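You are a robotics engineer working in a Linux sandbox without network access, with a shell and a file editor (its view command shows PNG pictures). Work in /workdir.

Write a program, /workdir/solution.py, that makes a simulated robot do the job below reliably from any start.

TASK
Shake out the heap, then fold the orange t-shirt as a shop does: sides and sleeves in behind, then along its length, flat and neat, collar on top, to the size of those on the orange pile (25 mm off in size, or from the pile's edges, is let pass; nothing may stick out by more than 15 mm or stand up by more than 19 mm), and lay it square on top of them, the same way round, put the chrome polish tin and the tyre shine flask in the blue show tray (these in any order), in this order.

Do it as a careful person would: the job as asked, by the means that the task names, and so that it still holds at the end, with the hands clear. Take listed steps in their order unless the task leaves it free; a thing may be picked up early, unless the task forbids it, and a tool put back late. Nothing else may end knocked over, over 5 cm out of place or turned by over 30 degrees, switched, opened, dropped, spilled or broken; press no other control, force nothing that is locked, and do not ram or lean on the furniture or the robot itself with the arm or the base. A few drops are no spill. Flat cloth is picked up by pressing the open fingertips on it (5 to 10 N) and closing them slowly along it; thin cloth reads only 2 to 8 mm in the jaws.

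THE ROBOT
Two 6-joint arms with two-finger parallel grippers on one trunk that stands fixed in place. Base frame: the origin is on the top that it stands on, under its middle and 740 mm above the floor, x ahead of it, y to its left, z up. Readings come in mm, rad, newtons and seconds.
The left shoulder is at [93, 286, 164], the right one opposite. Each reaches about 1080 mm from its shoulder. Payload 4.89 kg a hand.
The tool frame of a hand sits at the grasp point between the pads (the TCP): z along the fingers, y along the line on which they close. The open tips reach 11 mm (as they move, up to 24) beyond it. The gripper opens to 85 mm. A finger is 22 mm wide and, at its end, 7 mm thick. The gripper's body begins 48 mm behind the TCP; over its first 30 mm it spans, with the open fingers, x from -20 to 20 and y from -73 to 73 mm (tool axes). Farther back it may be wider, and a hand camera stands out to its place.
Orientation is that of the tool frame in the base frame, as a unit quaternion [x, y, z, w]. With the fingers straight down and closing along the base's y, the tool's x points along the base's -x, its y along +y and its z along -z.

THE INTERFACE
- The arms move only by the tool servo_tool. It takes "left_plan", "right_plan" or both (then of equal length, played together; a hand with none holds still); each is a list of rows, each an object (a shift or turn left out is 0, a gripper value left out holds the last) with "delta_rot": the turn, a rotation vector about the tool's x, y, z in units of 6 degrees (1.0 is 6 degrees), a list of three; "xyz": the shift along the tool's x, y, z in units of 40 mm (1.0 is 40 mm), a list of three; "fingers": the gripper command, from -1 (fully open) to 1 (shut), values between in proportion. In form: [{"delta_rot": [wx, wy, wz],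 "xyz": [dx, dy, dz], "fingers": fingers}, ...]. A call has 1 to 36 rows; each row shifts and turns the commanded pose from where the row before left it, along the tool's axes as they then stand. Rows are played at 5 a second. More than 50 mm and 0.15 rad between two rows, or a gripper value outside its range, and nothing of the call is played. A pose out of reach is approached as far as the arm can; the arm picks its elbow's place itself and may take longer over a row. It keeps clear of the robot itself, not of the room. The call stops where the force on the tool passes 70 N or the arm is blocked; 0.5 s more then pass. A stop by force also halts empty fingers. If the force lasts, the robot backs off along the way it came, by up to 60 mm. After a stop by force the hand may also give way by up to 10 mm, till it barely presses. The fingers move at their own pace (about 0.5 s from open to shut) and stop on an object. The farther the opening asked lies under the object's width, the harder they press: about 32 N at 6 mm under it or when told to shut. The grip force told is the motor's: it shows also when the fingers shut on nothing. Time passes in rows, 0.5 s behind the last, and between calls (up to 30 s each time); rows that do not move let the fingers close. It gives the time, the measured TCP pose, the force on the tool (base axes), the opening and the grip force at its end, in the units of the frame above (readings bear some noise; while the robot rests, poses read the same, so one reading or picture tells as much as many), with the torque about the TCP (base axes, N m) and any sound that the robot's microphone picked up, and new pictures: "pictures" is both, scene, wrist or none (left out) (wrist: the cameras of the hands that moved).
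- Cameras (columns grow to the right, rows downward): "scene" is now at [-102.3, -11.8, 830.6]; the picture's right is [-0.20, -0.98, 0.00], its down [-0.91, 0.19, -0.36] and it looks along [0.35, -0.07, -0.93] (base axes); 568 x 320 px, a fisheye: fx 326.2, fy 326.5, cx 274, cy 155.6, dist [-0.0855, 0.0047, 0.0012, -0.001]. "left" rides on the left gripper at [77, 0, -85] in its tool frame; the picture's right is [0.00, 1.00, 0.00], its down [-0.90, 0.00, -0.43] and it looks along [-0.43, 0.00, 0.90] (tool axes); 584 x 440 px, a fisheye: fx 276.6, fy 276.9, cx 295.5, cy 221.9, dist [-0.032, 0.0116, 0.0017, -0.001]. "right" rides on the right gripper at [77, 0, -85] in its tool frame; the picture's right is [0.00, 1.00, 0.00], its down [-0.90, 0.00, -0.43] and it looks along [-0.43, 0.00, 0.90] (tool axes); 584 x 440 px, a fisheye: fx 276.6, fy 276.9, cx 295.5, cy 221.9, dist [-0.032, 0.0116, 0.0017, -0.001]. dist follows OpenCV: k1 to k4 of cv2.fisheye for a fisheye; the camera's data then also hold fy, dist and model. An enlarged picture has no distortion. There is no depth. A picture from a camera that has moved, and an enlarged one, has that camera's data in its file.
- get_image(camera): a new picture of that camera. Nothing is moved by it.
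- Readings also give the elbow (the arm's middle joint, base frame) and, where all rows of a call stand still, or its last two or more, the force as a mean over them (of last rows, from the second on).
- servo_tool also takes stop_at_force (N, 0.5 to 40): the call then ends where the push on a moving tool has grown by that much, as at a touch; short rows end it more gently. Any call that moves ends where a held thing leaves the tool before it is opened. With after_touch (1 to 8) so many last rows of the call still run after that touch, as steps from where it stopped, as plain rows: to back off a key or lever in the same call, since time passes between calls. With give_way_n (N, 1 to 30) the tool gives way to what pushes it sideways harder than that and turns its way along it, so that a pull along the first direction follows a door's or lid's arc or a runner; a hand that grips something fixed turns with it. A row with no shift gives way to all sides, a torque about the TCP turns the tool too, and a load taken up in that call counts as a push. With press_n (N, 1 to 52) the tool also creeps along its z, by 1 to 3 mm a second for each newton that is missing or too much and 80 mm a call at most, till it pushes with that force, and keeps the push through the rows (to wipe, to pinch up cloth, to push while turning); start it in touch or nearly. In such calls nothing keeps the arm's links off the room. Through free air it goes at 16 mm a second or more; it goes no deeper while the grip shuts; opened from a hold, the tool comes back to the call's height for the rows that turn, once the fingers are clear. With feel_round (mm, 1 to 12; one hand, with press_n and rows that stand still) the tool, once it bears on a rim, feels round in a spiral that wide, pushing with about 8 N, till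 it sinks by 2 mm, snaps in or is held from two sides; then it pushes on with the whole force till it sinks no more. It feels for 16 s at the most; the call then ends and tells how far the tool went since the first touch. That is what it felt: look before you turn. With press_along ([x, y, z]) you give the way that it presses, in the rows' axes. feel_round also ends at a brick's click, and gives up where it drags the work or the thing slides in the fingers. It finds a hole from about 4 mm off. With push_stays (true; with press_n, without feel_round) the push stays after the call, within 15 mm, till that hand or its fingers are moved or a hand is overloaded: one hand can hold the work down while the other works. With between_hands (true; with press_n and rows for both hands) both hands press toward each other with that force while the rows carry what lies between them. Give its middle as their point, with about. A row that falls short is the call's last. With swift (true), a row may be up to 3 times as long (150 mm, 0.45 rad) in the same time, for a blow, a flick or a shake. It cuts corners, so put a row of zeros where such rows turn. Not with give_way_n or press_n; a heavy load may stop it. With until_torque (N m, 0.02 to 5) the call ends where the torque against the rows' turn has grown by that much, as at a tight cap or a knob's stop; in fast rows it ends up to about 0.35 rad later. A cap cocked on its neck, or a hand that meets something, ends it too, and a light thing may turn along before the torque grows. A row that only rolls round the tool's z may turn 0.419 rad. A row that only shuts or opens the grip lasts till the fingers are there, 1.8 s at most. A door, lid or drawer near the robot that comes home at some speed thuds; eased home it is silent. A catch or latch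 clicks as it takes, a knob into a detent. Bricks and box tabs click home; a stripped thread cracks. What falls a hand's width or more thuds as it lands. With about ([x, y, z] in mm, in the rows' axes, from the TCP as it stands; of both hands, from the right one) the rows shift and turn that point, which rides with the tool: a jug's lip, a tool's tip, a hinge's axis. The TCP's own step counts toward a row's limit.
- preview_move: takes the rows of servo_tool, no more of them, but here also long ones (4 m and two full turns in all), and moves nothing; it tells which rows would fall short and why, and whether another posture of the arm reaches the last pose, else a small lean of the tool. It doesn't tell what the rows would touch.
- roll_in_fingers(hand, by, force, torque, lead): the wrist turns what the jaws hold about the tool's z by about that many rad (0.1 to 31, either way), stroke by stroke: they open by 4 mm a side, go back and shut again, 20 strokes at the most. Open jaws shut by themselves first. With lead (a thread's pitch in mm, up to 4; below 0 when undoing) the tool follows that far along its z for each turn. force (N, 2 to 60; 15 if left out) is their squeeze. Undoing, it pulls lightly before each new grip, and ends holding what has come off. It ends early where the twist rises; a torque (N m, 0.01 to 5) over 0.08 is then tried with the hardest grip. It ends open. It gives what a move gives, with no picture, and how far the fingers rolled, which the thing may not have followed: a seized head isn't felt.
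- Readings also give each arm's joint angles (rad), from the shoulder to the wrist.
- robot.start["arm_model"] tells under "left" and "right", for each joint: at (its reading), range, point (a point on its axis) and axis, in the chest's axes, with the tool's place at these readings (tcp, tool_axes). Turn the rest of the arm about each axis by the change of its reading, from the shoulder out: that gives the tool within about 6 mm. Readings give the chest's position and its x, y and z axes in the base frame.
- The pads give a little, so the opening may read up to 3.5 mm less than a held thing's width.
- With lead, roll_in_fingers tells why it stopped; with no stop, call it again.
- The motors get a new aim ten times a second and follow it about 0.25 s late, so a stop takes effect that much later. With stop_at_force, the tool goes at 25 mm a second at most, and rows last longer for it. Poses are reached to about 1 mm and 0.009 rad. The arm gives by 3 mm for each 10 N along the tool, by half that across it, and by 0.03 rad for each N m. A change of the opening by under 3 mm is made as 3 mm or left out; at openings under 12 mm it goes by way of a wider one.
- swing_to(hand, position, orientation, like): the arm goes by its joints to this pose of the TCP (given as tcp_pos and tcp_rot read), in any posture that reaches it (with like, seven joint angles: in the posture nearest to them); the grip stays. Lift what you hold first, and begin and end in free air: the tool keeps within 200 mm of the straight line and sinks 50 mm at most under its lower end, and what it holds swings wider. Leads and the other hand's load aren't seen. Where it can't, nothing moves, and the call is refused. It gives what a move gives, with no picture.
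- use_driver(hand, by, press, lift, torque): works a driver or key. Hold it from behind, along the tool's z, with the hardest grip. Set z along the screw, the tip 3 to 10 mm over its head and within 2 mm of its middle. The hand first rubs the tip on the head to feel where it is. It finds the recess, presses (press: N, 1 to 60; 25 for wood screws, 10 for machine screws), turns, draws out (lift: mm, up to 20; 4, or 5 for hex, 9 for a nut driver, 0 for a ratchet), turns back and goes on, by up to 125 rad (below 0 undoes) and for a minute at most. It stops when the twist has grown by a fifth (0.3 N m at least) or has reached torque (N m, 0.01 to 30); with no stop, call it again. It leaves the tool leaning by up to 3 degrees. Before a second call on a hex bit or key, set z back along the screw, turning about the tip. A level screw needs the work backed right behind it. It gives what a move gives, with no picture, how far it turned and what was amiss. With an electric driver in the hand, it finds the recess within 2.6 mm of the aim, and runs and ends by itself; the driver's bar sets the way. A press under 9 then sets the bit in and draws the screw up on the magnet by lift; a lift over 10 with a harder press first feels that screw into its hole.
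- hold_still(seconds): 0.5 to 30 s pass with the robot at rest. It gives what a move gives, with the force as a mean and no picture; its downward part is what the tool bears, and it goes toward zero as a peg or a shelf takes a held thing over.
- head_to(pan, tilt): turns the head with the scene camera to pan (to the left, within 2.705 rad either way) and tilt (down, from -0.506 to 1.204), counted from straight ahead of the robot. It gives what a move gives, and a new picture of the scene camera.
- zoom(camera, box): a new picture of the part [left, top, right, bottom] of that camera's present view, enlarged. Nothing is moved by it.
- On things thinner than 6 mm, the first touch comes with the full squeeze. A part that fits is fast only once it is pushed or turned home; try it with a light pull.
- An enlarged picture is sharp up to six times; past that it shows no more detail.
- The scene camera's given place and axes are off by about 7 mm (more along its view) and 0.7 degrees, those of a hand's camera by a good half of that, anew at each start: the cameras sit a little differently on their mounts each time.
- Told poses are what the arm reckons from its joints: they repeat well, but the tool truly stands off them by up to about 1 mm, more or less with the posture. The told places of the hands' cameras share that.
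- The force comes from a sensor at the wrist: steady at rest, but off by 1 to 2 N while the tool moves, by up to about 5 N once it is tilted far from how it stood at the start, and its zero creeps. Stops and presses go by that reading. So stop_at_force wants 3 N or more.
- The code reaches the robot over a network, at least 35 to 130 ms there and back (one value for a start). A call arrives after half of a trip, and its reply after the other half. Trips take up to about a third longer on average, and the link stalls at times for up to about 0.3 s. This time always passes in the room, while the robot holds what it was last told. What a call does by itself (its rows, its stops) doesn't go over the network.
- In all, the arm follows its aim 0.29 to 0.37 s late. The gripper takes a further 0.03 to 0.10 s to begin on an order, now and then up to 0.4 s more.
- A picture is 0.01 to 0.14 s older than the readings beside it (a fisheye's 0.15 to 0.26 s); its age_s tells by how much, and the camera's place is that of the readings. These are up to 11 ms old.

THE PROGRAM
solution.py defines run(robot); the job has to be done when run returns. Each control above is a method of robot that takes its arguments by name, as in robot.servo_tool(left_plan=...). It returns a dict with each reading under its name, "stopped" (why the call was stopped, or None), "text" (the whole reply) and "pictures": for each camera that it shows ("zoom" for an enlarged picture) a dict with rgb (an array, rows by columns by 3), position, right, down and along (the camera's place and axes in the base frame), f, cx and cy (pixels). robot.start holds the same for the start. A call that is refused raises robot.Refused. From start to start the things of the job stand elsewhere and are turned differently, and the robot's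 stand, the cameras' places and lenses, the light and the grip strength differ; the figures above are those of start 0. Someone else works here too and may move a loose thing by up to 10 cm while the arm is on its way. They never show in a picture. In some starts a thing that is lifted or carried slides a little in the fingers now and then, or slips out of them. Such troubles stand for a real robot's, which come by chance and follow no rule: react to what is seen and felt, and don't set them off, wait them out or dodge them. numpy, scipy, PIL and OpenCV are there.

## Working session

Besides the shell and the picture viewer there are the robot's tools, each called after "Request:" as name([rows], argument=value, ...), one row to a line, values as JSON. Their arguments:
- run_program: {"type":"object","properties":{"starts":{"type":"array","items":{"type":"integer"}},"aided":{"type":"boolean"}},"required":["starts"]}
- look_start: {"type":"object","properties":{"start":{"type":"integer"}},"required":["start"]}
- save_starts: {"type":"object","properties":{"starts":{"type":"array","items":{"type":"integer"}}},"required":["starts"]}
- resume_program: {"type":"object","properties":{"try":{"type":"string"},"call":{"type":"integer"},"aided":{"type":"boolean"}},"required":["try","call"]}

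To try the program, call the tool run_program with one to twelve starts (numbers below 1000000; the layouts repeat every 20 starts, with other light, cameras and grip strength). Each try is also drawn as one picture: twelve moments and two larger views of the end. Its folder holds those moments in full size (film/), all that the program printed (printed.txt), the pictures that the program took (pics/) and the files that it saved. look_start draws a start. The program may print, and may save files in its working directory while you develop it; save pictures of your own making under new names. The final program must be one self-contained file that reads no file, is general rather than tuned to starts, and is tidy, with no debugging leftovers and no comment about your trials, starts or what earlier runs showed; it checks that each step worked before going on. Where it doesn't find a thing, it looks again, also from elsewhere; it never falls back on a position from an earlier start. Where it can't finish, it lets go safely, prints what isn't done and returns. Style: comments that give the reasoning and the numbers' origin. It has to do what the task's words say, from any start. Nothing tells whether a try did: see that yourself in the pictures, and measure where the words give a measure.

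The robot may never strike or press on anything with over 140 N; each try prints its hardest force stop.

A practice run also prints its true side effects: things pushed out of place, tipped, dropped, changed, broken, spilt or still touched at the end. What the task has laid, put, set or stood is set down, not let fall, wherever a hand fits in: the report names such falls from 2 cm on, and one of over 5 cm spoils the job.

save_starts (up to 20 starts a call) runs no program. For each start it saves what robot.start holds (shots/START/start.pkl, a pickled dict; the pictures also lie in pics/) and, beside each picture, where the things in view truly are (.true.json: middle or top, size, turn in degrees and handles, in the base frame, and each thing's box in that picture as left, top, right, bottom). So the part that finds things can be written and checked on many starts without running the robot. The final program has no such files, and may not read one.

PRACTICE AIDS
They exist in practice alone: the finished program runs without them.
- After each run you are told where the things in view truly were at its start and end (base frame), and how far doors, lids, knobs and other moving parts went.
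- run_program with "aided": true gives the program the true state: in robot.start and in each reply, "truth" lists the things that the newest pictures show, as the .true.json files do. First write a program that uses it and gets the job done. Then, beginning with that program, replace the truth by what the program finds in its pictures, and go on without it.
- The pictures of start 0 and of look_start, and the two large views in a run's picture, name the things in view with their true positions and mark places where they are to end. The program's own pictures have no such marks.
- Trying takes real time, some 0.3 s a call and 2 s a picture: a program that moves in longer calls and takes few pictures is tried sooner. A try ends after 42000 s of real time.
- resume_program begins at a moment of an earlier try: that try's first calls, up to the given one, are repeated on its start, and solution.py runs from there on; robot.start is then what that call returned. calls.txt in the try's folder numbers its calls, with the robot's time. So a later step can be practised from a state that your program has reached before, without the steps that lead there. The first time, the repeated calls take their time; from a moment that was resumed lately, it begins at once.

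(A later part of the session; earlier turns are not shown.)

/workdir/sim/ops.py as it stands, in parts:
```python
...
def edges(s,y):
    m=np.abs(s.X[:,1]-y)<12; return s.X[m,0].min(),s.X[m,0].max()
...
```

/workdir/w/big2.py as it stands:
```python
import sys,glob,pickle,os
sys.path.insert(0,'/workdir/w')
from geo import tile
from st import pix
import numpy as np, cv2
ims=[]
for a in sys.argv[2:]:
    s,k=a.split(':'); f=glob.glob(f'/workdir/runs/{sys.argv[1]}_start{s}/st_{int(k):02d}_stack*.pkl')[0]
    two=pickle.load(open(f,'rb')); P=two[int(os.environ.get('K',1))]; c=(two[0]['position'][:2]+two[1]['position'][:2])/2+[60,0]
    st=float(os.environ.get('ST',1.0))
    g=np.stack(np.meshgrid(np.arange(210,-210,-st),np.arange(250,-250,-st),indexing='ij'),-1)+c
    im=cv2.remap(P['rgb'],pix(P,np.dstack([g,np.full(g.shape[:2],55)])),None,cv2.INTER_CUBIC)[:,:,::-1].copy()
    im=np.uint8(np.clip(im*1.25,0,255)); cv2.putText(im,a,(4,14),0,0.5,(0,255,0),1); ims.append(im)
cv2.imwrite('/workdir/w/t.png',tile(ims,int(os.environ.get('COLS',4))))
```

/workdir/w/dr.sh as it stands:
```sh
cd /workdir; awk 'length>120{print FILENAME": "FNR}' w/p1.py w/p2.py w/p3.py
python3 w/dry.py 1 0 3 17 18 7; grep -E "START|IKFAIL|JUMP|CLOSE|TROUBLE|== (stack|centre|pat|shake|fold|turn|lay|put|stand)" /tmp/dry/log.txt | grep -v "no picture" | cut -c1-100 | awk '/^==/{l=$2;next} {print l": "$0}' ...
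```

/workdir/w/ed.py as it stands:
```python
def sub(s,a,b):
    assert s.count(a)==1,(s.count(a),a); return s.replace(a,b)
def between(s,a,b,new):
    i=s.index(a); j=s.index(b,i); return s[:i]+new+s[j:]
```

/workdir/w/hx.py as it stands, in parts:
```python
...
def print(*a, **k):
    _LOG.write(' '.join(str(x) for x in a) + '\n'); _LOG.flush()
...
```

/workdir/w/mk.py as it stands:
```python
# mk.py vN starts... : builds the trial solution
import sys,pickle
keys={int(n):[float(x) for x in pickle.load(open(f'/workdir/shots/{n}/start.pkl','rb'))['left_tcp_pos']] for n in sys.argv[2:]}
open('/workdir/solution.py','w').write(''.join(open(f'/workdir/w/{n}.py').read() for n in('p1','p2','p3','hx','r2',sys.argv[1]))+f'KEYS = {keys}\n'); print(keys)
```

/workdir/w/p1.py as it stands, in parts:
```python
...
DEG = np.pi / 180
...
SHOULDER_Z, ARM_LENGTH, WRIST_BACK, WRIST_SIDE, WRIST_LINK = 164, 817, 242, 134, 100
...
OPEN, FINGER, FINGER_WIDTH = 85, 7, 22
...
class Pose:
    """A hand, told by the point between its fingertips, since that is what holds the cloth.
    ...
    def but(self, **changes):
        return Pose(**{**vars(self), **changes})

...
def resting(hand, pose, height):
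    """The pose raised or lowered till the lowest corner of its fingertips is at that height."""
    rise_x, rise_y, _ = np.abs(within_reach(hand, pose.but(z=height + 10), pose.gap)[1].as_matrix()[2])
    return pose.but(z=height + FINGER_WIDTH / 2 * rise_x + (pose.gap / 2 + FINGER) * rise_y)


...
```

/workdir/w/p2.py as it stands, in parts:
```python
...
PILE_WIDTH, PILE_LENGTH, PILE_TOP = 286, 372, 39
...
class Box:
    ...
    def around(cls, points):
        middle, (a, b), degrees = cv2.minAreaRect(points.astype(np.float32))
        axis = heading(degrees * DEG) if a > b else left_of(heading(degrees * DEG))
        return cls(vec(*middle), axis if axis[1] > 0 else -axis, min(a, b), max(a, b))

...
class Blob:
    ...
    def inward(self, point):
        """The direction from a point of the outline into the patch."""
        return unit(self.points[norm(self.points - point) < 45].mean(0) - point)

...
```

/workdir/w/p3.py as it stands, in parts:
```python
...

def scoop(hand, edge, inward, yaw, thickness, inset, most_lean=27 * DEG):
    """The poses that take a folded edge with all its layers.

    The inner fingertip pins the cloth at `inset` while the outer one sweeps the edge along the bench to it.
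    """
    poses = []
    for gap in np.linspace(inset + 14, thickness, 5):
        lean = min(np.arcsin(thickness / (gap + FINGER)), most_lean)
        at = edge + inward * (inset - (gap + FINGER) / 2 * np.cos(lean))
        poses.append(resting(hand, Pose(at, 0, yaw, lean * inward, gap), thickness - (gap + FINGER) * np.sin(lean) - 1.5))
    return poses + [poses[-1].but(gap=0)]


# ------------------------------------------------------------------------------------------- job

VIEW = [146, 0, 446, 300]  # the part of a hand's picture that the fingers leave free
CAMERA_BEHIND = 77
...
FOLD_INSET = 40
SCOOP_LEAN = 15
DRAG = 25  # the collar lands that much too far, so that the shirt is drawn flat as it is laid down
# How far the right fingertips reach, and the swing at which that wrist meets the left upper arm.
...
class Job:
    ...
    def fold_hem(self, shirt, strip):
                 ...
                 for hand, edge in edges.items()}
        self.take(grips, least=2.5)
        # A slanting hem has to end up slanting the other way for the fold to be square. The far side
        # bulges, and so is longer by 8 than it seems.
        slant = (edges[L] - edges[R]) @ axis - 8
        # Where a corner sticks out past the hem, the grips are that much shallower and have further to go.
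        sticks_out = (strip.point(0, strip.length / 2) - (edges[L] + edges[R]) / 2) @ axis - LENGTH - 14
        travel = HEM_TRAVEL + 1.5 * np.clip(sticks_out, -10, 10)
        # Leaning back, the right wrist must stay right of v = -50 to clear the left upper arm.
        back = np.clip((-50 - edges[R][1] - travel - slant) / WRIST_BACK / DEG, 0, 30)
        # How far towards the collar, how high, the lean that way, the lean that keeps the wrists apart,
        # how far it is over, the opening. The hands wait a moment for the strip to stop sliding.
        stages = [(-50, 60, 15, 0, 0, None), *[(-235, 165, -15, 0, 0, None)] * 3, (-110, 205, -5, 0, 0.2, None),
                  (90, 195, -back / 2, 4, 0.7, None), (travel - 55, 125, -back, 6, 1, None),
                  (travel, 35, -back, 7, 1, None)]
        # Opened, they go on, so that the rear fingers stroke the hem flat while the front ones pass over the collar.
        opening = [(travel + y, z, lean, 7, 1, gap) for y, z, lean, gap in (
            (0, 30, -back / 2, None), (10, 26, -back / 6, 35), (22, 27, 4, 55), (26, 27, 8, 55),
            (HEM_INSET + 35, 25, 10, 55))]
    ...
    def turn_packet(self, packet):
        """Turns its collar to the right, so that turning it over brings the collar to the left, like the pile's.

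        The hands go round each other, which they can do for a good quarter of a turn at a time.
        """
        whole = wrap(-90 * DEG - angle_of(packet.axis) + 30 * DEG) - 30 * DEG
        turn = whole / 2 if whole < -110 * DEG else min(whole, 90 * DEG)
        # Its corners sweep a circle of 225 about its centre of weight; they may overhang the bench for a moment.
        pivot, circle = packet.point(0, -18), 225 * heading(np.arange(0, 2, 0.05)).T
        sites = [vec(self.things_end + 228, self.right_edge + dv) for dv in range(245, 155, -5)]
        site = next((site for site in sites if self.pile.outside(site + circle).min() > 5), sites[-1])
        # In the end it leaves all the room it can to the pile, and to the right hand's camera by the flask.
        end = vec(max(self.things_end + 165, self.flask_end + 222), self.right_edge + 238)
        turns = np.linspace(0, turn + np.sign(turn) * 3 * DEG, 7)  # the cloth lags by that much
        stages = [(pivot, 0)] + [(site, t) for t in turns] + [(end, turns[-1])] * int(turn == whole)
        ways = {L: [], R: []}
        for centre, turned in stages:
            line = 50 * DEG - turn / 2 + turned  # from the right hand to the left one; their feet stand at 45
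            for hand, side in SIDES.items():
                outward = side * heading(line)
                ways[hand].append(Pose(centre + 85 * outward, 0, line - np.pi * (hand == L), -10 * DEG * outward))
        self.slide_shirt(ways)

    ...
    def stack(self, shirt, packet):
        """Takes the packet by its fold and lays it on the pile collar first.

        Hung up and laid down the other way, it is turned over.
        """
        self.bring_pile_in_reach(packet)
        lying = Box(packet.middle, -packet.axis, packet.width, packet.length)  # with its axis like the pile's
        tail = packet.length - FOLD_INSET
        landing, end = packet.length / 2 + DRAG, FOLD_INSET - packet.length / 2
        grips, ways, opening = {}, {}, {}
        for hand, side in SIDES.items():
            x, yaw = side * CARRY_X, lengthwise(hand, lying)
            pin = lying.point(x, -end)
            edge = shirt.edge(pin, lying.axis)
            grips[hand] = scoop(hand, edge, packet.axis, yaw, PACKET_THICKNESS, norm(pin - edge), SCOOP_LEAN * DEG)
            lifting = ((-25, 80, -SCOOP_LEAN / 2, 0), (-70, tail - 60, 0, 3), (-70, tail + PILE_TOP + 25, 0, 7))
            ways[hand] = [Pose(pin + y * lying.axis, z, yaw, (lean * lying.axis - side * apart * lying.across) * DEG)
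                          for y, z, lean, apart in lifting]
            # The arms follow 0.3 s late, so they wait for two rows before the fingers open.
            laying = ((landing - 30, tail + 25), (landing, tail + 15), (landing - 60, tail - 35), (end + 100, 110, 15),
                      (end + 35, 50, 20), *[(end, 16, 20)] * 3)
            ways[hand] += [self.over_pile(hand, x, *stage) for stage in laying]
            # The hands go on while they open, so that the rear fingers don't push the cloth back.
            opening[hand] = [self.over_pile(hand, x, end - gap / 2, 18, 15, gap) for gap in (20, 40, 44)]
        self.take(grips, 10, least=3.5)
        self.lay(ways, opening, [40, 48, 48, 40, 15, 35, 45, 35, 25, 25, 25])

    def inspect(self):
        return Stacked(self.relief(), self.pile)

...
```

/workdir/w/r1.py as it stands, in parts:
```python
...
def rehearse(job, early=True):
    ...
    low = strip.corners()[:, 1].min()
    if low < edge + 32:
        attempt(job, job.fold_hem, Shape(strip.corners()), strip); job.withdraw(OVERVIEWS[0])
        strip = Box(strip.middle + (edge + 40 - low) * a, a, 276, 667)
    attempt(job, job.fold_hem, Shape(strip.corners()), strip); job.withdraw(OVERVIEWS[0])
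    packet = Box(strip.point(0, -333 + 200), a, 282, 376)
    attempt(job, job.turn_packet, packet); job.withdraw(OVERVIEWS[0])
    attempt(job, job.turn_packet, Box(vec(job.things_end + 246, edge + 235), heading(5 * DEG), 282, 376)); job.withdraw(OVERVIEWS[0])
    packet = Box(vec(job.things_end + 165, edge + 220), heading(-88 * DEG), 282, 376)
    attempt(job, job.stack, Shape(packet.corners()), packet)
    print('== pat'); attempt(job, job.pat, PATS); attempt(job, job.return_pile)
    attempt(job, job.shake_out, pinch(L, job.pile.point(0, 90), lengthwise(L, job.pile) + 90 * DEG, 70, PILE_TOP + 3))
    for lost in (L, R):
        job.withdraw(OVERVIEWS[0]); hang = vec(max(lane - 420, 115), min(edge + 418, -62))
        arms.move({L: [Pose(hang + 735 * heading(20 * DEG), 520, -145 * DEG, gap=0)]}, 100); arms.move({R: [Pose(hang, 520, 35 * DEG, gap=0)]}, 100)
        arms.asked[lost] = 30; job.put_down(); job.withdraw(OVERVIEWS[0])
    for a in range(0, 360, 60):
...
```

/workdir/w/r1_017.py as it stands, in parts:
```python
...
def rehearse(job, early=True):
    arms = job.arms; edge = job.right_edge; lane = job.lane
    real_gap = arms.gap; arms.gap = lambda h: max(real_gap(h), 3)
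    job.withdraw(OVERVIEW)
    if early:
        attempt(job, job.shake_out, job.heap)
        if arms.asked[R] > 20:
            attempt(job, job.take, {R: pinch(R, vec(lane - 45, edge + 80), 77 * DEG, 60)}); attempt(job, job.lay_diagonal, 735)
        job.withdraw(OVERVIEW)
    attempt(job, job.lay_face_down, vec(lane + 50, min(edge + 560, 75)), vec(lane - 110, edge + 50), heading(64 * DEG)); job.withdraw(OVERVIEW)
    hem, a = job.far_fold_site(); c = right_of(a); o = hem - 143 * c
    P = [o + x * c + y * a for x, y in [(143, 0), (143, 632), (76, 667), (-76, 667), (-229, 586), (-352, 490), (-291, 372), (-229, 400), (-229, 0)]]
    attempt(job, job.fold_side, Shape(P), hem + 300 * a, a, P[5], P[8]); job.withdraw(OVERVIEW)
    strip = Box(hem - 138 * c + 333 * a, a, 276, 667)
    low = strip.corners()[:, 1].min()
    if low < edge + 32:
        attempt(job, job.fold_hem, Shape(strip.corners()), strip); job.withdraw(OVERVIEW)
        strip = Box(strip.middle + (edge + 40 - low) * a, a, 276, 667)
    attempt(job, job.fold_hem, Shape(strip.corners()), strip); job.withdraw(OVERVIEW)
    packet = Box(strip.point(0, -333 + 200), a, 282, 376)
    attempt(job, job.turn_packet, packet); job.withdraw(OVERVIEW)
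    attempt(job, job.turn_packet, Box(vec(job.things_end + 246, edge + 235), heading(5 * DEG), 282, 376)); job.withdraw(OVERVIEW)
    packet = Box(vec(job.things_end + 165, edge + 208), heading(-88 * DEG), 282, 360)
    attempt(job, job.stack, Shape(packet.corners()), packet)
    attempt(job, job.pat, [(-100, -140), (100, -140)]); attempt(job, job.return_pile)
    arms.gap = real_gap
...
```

```bash
cd /workdir && python3 - <<'E'
exec(open('w/ed.py').read())
s=open('w/p3.py').read()
s=between(s,'''def scoop(''','''

# ------------------------------------------------------------------------------------------- job''','''def room_to_lean(v):
    """How far the right hand at v may lean to the left; beyond v = -50 its wrist meets the left upper arm."""
    return np.clip((-50 - v) / WRIST_BACK, 0, 30 * DEG)


def scoop(hand, edge, inward, yaw, thickness, inset):
    """The poses that take a folded edge with all its layers.

    The inner fingertip pins the cloth at `inset` while the outer one sweeps the edge along the bench to it.
    """
    pin, poses = edge + inset * inward, []
    # Leaning by more than 27 degrees, the wrist would come down to the height of the flask.
    most_lean = min(27 * DEG, room_to_lean(pin[1]) if hand == R and inward[1] < 0 else np.inf)
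    for gap in np.linspace(inset + 14, thickness, 5):
        span = gap + FINGER
        lean = min(np.arcsin(thickness / span), most_lean)
        pose = Pose(pin - span / 2 * np.cos(lean) * inward, 0, yaw, lean * inward, gap)
        poses.append(resting(hand, pose, thickness - span * np.sin(lean) - 1.5))
    return poses + [poses[-1].but(gap=0)]
''')
s=sub(s,'SCOOP_LEAN = 15\n','')
s=sub(s,', SCOOP_LEAN * DEG)',')')
s=sub(s,'(-25, 80, -SCOOP_LEAN / 2, 0), (-70, tail - 60, 0, 3), (-70, tail + PILE_TOP + 25, 0, 7))','(-25, 80, 0), (-70, tail - 60, 3), (-70, tail + PILE_TOP + 25, 7))')
s=sub(s,'''[Pose(pin + y * lying.axis, z, yaw, (lean * lying.axis - side * apart * lying.across) * DEG)
                          for y, z, lean, apart in lifting]''','''[Pose(pin + y * lying.axis, z, yaw, -side * lean * DEG * lying.across) for y, z, lean in lifting]''')
s=sub(s,'''        # Leaning back, the right wrist must stay right of v = -50 to clear the left upper arm.
        back = np.clip((-50 - edges[R][1] - travel - slant) / WRIST_BACK / DEG, 0, 30)
''','''        back = room_to_lean(edges[R][1] + travel + slant) / DEG
''')
s=sub(s,'self.right_edge + 238','self.right_edge + 228')
open('w/p3.py','w').write(s)
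s=open('w/r1.py').read(); open('w/r1.py','w').write(sub(s,'edge + 220','edge + 208'))
E
cat > w/v25.py <<'E'
MINUTES = 75
VARIANTS = {44: dict(SPLITS={'stack': [3]}), 56: dict(SPLITS={'stack': [4]})}
@around('neaten')
def _(f, self):
    self.inspect(); f(self)
E
bash w/dr.sh; python3 w/mk.py v25 44 46 50 56 60 63 >/dev/null
```

```text
w/p3.py: 545
: START 1
stand_up: START 0
stand_up: START 3
lay_face_down:    JUMP left 3 [ 0.3  0.1 -0.2 -0.1  0.   0.7]
lay_face_down:    JUMP left 4 [ 0.3  0.1 -0.2 -0.1  0.   0.7]
stack:    CLOSE 62 upper grip row 10 of 10
stack:    CLOSE 59 upper w2 row 2 of 2
stack:    CLOSE 59 upper w2 row 1 of 7
stack:    CLOSE 65 upper w2 row 0 of 36
shake_out:    JUMP left 2 [ 0.3  0.1 -0.1 -0.   0.   0.7]
stand_up: START 17
stand_up: START 18
stand_up: START 7
```

Request:
run_program(starts=[44,46,50,56,60,63], aided=true)

```text
start 44: the program ran to its end; ended at 379 s after 203 calls; force stops 0; side effects: none; picture: runs/025_start44/film.png
truly, at the start (base frame, mm): orange t-shirt middle [590.0, 262.0, 44.0], its own corners (two of the hem, then the upper outer ends) [[518.0, 323.0, 4.0], [611.0, 268.0, 2.0], [444.0, 230.0, 12.0], [583.0, 353.0, 1.0]], the middle of its top edge [645.0, 162.0, 5.0], 12% lying open; chrome polish tin middle [372.0, -215.0, 28.0], turned 3.0 degrees; meet tray top [223.0, 66.0, 4.0], turned 29.0 degrees; tyre shine flask middle [367.0, -125.0, 62.0], turned 3.0 degrees; polish board middle [369.0, -170.0, 5.0], turned 3.0 degrees; folded orange t-shirt middle [679.0, 692.0, 29.0], turned 43.0 degrees; folded orange t-shirt middle [687.0, 692.0, 10.0], turned 40.0 degrees; white washing tub middle [959.0, 442.0, 40.0], turned 45.0 degrees
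truly, at the end (base frame, mm): orange t-shirt middle [699.0, 678.0, 52.0], its own corners (two of the hem, then the upper outer ends) [[578.0, 719.0, 43.0], [709.0, 802.0, 43.0], [633.0, 766.0, 40.0], [654.0, 742.0, 60.0]], the middle of its top edge [563.0, 819.0, 41.0], 31% lying open; chrome polish tin middle [241.0, 31.0, 22.0], turned 3.0 degrees; meet tray top [223.0, 66.0, 4.0], turned 29.0 degrees; tyre shine flask middle [204.0, 97.0, 56.0], turned 29.0 degrees; polish board middle [369.0, -170.0, 5.0], turned 3.0 degrees
shake_out lay_diagonal lay_face_down fold_side fold_hem turn_packet turn_packet stack pat pat pat =None

start 46: the program ran to its end; ended at 371 s after 203 calls; force stops 0; side effects: none; picture: runs/025_start46/film.png
truly, at the start (base frame, mm): orange t-shirt middle [570.0, 218.0, 44.0], its own corners (two of the hem, then the upper outer ends) [[642.0, 158.0, 4.0], [549.0, 213.0, 2.0], [715.0, 250.0, 12.0], [576.0, 128.0, 1.0]], the middle of its top edge [515.0, 318.0, 5.0], 12% lying open; chrome polish tin middle [407.0, -196.0, 28.0], turned 41.0 degrees; meet tray top [224.0, 68.0, 4.0], turned 18.0 degrees; tyre shine flask middle [348.0, -128.0, 62.0], turned 41.0 degrees; polish board middle [378.0, -162.0, 5.0], turned 41.0 degrees
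truly, at the end (base frame, mm): orange t-shirt middle [692.0, 644.0, 50.0], its own corners (two of the hem, then the upper outer ends) [[571.0, 668.0, 45.0], [663.0, 766.0, 44.0], [640.0, 696.0, 45.0], [611.0, 693.0, 43.0]], the middle of its top edge [565.0, 800.0, 28.0], 32% lying open; chrome polish tin middle [233.0, 32.0, 22.0], turned 42.0 degrees; meet tray top [224.0, 68.0, 4.0], turned 18.0 degrees; tyre shine flask middle [208.0, 104.0, 56.0], turned 19.0 degrees; polish board middle [378.0, -162.0, 5.0], turned 41.0 degrees
shake_out lay_diagonal lay_face_down fold_side fold_hem turn_packet turn_packet stack pat pat pat =None

start 50: the program ran to its end; ended at 376 s after 211 calls; force stops 0; side effects: none; picture: runs/025_start50/film.png
truly, at the start (base frame, mm): orange t-shirt middle [519.0, 191.0, 44.0], its own corners (two of the hem, then the upper outer ends) [[447.0, 252.0, 4.0], [540.0, 197.0, 2.0], [374.0, 159.0, 12.0], [513.0, 282.0, 1.0]], the middle of its top edge [574.0, 92.0, 5.0], 12% lying open; chrome polish tin middle [411.0, -146.0, 28.0], turned 149.0 degrees; meet tray top [209.0, -14.0, 4.0], turned 31.0 degrees; tyre shine flask middle [364.0, -222.0, 62.0], turned 149.0 degrees; polish board middle [387.0, -184.0, 5.0], turned 149.0 degrees
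truly, at the end (base frame, mm): orange t-shirt middle [610.0, 569.0, 51.0], its own corners (two of the hem, then the upper outer ends) [[514.0, 617.0, 44.0], [595.0, 710.0, 44.0], [544.0, 621.0, 41.0], [530.0, 617.0, 56.0]], the middle of its top edge [484.0, 719.0, 26.0], 31% lying open; chrome polish tin middle [230.0, -46.0, 22.0], turned 148.0 degrees; meet tray top [209.0, -14.0, 4.0], turned 31.0 degrees; tyre shine flask middle [193.0, 17.0, 56.0], turned -149.0 degrees; polish board middle [388.0, -184.0, 5.0], turned 149.0 degrees
shake_out lay_diagonal lay_face_down fold_side fold_hem fold_hem turn_packet turn_packet stack pat pat pat =None

start 56: the program ran to its end; ended at 360 s after 208 calls; force stops 0; side effects: none; picture: runs/025_start56/film.png
truly, at the start (base frame, mm): orange t-shirt middle [535.0, 183.0, 44.0], its own corners (two of the hem, then the upper outer ends) [[606.0, 123.0, 4.0], [514.0, 178.0, 2.0], [680.0, 215.0, 12.0], [541.0, 92.0, 1.0]], the middle of its top edge [479.0, 283.0, 5.0], 12% lying open; chrome polish tin middle [286.0, -194.0, 28.0], turned -49.0 degrees; meet tray top [207.0, 24.0, 4.0], turned 82.0 degrees; tyre shine flask middle [354.0, -134.0, 62.0], turned -49.0 degrees; polish board middle [320.0, -164.0, 5.0], turned -49.0 degrees
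truly, at the end (base frame, mm): orange t-shirt middle [622.0, 594.0, 51.0], its own corners (two of the hem, then the upper outer ends) [[537.0, 599.0, 47.0], [587.0, 717.0, 46.0], [572.0, 660.0, 43.0], [532.0, 628.0, 42.0]], the middle of its top edge [472.0, 724.0, 23.0], 31% lying open; chrome polish tin middle [243.0, 23.0, 22.0], turned -49.0 degrees; meet tray top [207.0, 24.0, 4.0], turned 82.0 degrees; tyre shine flask middle [170.0, 32.0, 56.0], turned -97.0 degrees; polish board middle [320.0, -164.0, 5.0], turned -49.0 degrees
shake_out lay_diagonal lay_face_down fold_side fold_hem turn_packet turn_packet stack pat pat pat =None

start 60: the program ran to its end; ended at 370 s after 210 calls; force stops 0; side effects: none; picture: runs/025_start60/film.png
truly, at the start (base frame, mm): orange t-shirt middle [519.0, 262.0, 44.0], its own corners (two of the hem, then the upper outer ends) [[447.0, 323.0, 4.0], [540.0, 268.0, 2.0], [374.0, 230.0, 12.0], [513.0, 353.0, 1.0]], the middle of its top edge [574.0, 162.0, 5.0], 12% lying open; chrome polish tin middle [289.0, -126.0, 28.0], turned -173.0 degrees; meet tray top [196.0, 72.0, 4.0], turned 42.0 degrees; tyre shine flask middle [300.0, -215.0, 62.0], turned -173.0 degrees; folded orange t-shirt middle [586.0, 616.0, 29.0], turned 45.0 degrees; folded orange t-shirt middle [594.0, 616.0, 10.0], turned 42.0 degrees; white washing tub middle [882.0, 441.0, 40.0], turned 44.0 degrees; polish board middle [295.0, -170.0, 5.0], turned -173.0 degrees
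truly, at the end (base frame, mm): orange t-shirt middle [602.0, 602.0, 51.0], its own corners (two of the hem, then the upper outer ends) [[498.0, 630.0, 46.0], [564.0, 731.0, 44.0], [532.0, 650.0, 54.0], [535.0, 653.0, 60.0]], the middle of its top edge [462.0, 738.0, 28.0], 31% lying open; chrome polish tin middle [218.0, 42.0, 22.0], turned -173.0 degrees; meet tray top [196.0, 72.0, 4.0], turned 42.0 degrees; tyre shine flask middle [167.0, 99.0, 56.0], turned -137.0 degrees; polish board middle [295.0, -171.0, 5.0], turned -173.0 degrees
shake_out lay_diagonal lay_face_down fold_side fold_hem fold_hem turn_packet turn_packet stack pat pat pat =None

start 63: the program ran to its end; ended at 397 s after 217 calls; force stops 0; side effects: none; picture: runs/025_start63/film.png
truly, at the start (base frame, mm): orange t-shirt middle [519.0, 333.0, 44.0], its own corners (two of the hem, then the upper outer ends) [[447.0, 393.0, 4.0], [540.0, 338.0, 2.0], [374.0, 301.0, 12.0], [513.0, 424.0, 1.0]], the middle of its top edge [574.0, 233.0, 5.0], 12% lying open; chrome polish tin middle [368.0, 18.0, 28.0], turned 176.0 degrees; meet tray top [174.0, 84.0, 4.0], turned 45.0 degrees; tyre shine flask middle [362.0, -72.0, 62.0], turned 176.0 degrees; polish board middle [365.0, -27.0, 5.0], turned 176.0 degrees; folded orange t-shirt middle [616.0, 715.0, 29.0], turned 44.0 degrees; folded orange t-shirt middle [624.0, 715.0, 10.0], turned 41.0 degrees; blue show tray middle [174.0, 84.0, 15.0], turned 45.0 degrees
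truly, at the end (base frame, mm): orange t-shirt middle [628.0, 701.0, 51.0], its own corners (two of the hem, then the upper outer ends) [[533.0, 722.0, 43.0], [606.0, 809.0, 45.0], [587.0, 746.0, 58.0], [556.0, 756.0, 42.0]], the middle of its top edge [514.0, 857.0, 15.0], 31% lying open; chrome polish tin middle [201.0, 58.0, 22.0], turned 176.0 degrees; meet tray top [174.0, 84.0, 4.0], turned 45.0 degrees; tyre shine flask middle [146.0, 113.0, 56.0], turned -135.0 degrees
shake_out lay_diagonal lay_face_down fold_side fold_hem fold_hem turn_packet turn_packet stack pat pat pat =None
```

```bash
cd /workdir && cat > w/sum.sh <<'E'
cd /workdir; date; N=${1:-$(ls runs | tail -1 | cut -c1-3)}; python3 w/loss.py "${N}_*"; A=""
for d in runs/${N}_*; do echo $d $(grep -oE "^@@ (stack|pat) top [0-9]+" $d/log.txt | awk '{print $4}') "|" $(awk '/== stack/{f=1} /== pat/{f=0} f' $d/log.txt | grep -oE " w[01]?[0-9]\.[0-9] " | head -4) $(grep as_folded $d/log.txt | tail -1 | cut -d']' -f2); grep "@@ seen" $d/log.txt | tail -1 | cut -c4-; grep "@@ pat" $d/log.txt | tail -1 | cut -c17-250
A="$A ${d##*start}:$(grep '@@ seen' $d/log.txt | tail -1 | cut -d' ' -f3)"; done
python3 w/hm.py $N $A >/dev/null; cp w/t.png w/t1.png; COLS=6 ST=1.5625 python3 w/big2.py $N $A
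python3 -c "
import cv2,numpy as np
a,b=cv2.imread('w/t.png'),cv2.imread('w/t1.png'); w=min(a.shape[1],b.shape[1]); cv2.imwrite('w/t.png',np.vstack([a[:,:w],b[:,:w]]))"
E
bash w/sum.sh
```

```text
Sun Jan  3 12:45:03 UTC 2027
025_start44 L 377 fold->neck 353 neck-hem [55. 78.] | after fold -179 neck 192 fold->neck 371 neck-hem [ 92 111]
025_start46 L 377 fold->neck 354 neck-hem [74. 63.] | after fold -186 neck 193 fold->neck 379 neck-hem [109  89]
025_start50 L 369 fold->neck 352 neck-hem [69. 60.] | after fold -180 neck 194 fold->neck 374 neck-hem [104  80]
025_start56 L 374 fold->neck 357 neck-hem [89. 68.] | after fold -181 neck 196 fold->neck 377 neck-hem [134  93]
025_start60 L 366 fold->neck 343 neck-hem [72. 53.] | after fold -171 neck 195 fold->neck 366 neck-hem [102  81]
025_start63 L 370 fold->neck 350 neck-hem [87. 56.] | after fold -176 neck 195 fold->neck 371 neck-hem [113  98]
runs/025_start44 48 43 39 37 | w7.2 w8.4 w6.4 w7.5 -181.9deg 285x377) 9 collar off 17
seen 13 True [-144.6 -184.2] [151.1 187.6] size [295.7 371.9] top 38.0 med 26.0 hump [ 72.7 -11. ] None
centre [7, -10, 13] corners [[-137, -169, 20], [152, -158, 10], [-122, 166, 0], [143, 173, -12]] neck [-8, 185, 2] own [[-61, 99, 4], [93, 80, 4], [11, 101, 1], [13, 68, 22]] pile err [-2, 4] -0.0
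runs/025_start46 37 35 34 32 | w7.7 w8.4 w6.7 w7.9 -181.5deg 284x377) 10 collar off 1
seen 12 True [-148.8 -186.1] [147.8 186.6] size [296.6 372.7] top 32.0 med 24.0 hump [84.4 69.9] None
centre [-1, -8, 11] corners [[-134, -167, 12], [141, -166, 11], [-139, 163, 2], [132, 185, -21]] neck [6, 192, -4] own [[-77, 90, 6], [58, 104, 5], [-6, 66, 5], [-29, 83, 4]] pile err [-3, 5] -0.1
runs/025_start50 43 42 35 34 | w7.6 w8.1 w6.5 w6.8 -182.5deg 275x369) 10 collar off -2
seen 13 True [-152.3 -183.4] [140.6 188.7] size [292.9 372. ] top 36.0 med 24.0 hump [-78.9  50.7] None
centre [-6, -1, 12] corners [[-135, -165, 23], [143, -151, 18], [-156, 160, -1], [123, 198, -3]] neck [-8, 193, -12] own [[-50, 96, 5], [70, 116, 6], [-24, 80, 2], [-38, 86, 17]] pile err [-3, 5] -0.3
runs/025_start56 40 39 34 33 | w8.1 w8.9 w6.8 w8.1 -181.9deg 286x374) 8 collar off -4
seen 13 True [-143.  -183.9] [151.3 180.1] size [294.3 364. ] top 30.0 med 20.0 hump [-60.9  21.1] None
centre [-1, -3, 12] corners [[-129, -172, 24], [150, -153, 16], [-125, 180, -6], [128, 193, -22]] neck [-1, 195, -14] own [[-53, 66, 8], [69, 104, 7], [16, 79, 5], [-35, 89, 3]] pile err [-5, 2] 0.2
runs/025_start60 40 39 33 33 | w8.0 w9.0 w7.7 w7.0 -180.9deg 279x366) 9 collar off 8
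seen 13 True [-147.  -177.1] [145.9 186.9] size [292.9 364. ] top 36.0 med 26.0 hump [-76.9  33.8] None
centre [3, -2, 12] corners [[-134, -155, 14], [142, -163, 10], [-122, 178, 5], [146, 178, -14]] neck [2, 193, -7] own [[-51, 92, 7], [69, 115, 5], [-12, 82, 15], [-7, 81, 21]] pile err [-1, 2] 0.1
runs/025_start63 44 44 38 36 | w7.6 w8.7 w6.0 w7.6 -181.5deg 281x370) 5 collar off -1
seen 13 True [-150.2 -176.9] [145.7 185.6] size [295.9 362.6] top 36.0 med 24.0 hump [60.9 45.7] None
centre [0, 5, 12] corners [[-145, -155, 19], [136, -154, 15], [-148, 173, -25], [140, 191, -18]] neck [26, 195, -21] own [[-54, 86, 4], [59, 98, 7], [2, 67, 19], [-14, 96, 3]] pile err [-4, 6] -0.1
```

View /workdir/w/t.png

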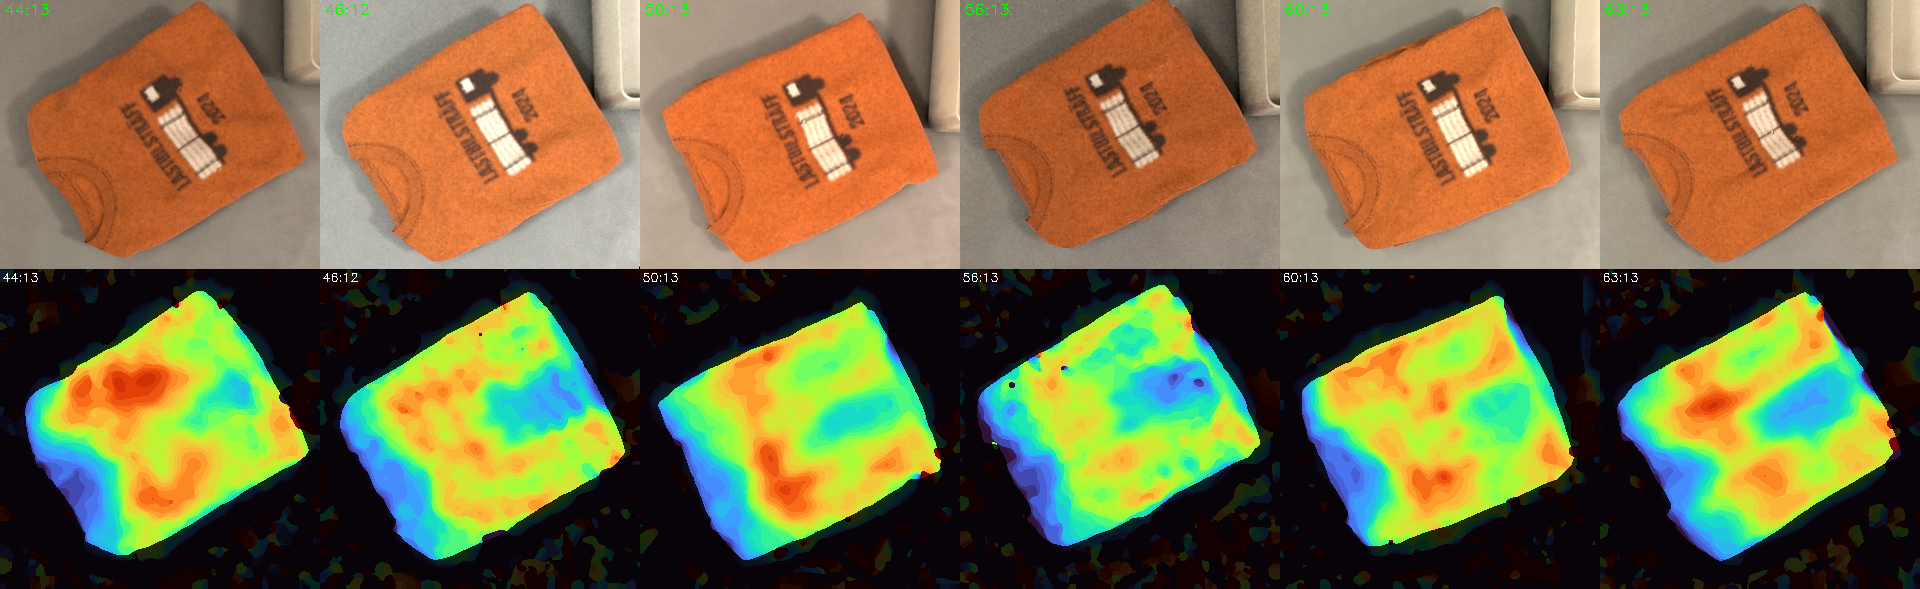

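```bash
cd /workdir && A=""; B=""; for d in runs/025_*; do A="$A ${d##*start}:$(grep '@@ seen' $d/log.txt | sed -n 1p | cut -d' ' -f3)"; B="$B ${d##*start}:$(grep '@@ seen' $d/log.txt | sed -n 2p | cut -d' ' -f3)"; grep '@@ seen' $d/log.txt | grep -oE "top.*\]" | tr '\n' ';'; echo; done; python3 w/hm.py 025 $A $B > /dev/null; python3 - <<'E'
import cv2,glob,numpy as np
a=cv2.imread('w/t.png'); fs=glob.glob('runs/025_*/s_*stack[0-9].png'); print(fs)
ims=[cv2.resize(cv2.imread(f),(480,480),interpolation=cv2.INTER_AREA) for f in fs]+[cv2.resize(cv2.imread(f)[100:440,122:462],(480,480)) for f in sorted(glob.glob('runs/025_start63/g_09*'))]
cv2.imwrite('w/t.png',np.vstack([a,np.hstack(ims)]))
E
grep -h "!" runs/025_*/log.txt | grep -v sound | cut -c1-200
```

```text
top 48.0 med 30.0 hump [86.4 15.8];top 44.0 med 28.0 hump [83.  29.5];top 40.0 med 26.0 hump [-52.8  24.7];top 38.0 med 26.0 hump [ 72.7 -11. ];
top 38.0 med 28.0 hump [-58.5  14.1];top 38.0 med 26.0 hump [26.9 44.5];top 38.0 med 26.0 hump [-71.   57.6];top 32.0 med 24.0 hump [84.4 69.9];
top 44.0 med 26.0 hump [-80.3  47. ];top 43.2699999999968 med 24.0 hump [-70.3  55.9];top 38.0 med 24.0 hump [66.7 48.8];top 36.0 med 24.0 hump [-78.9  50.7];
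top 38.0 med 24.0 hump [-74.4  34.4];top 36.0 med 20.0 hump [-62.9  48.8];top 32.0 med 20.0 hump [31.  53.9];top 30.0 med 20.0 hump [-60.9  21.1];
top 42.0 med 30.0 hump [-76.9  33.8];top 42.0 med 28.0 hump [-70.4  57.2];top 36.0 med 26.0 hump [93.8 73.1];top 36.0 med 26.0 hump [-76.9  33.8];
top 46.0 med 30.0 hump [65.9 54.4];top 46.0 med 28.0 hump [64.4 59.9];top 38.0 med 26.0 hump [-59.4  41.1];top 36.0 med 24.0 hump [60.9 45.7];
['runs/025_start56/s_09_stack4.png', 'runs/025_start44/s_09_stack3.png']
```

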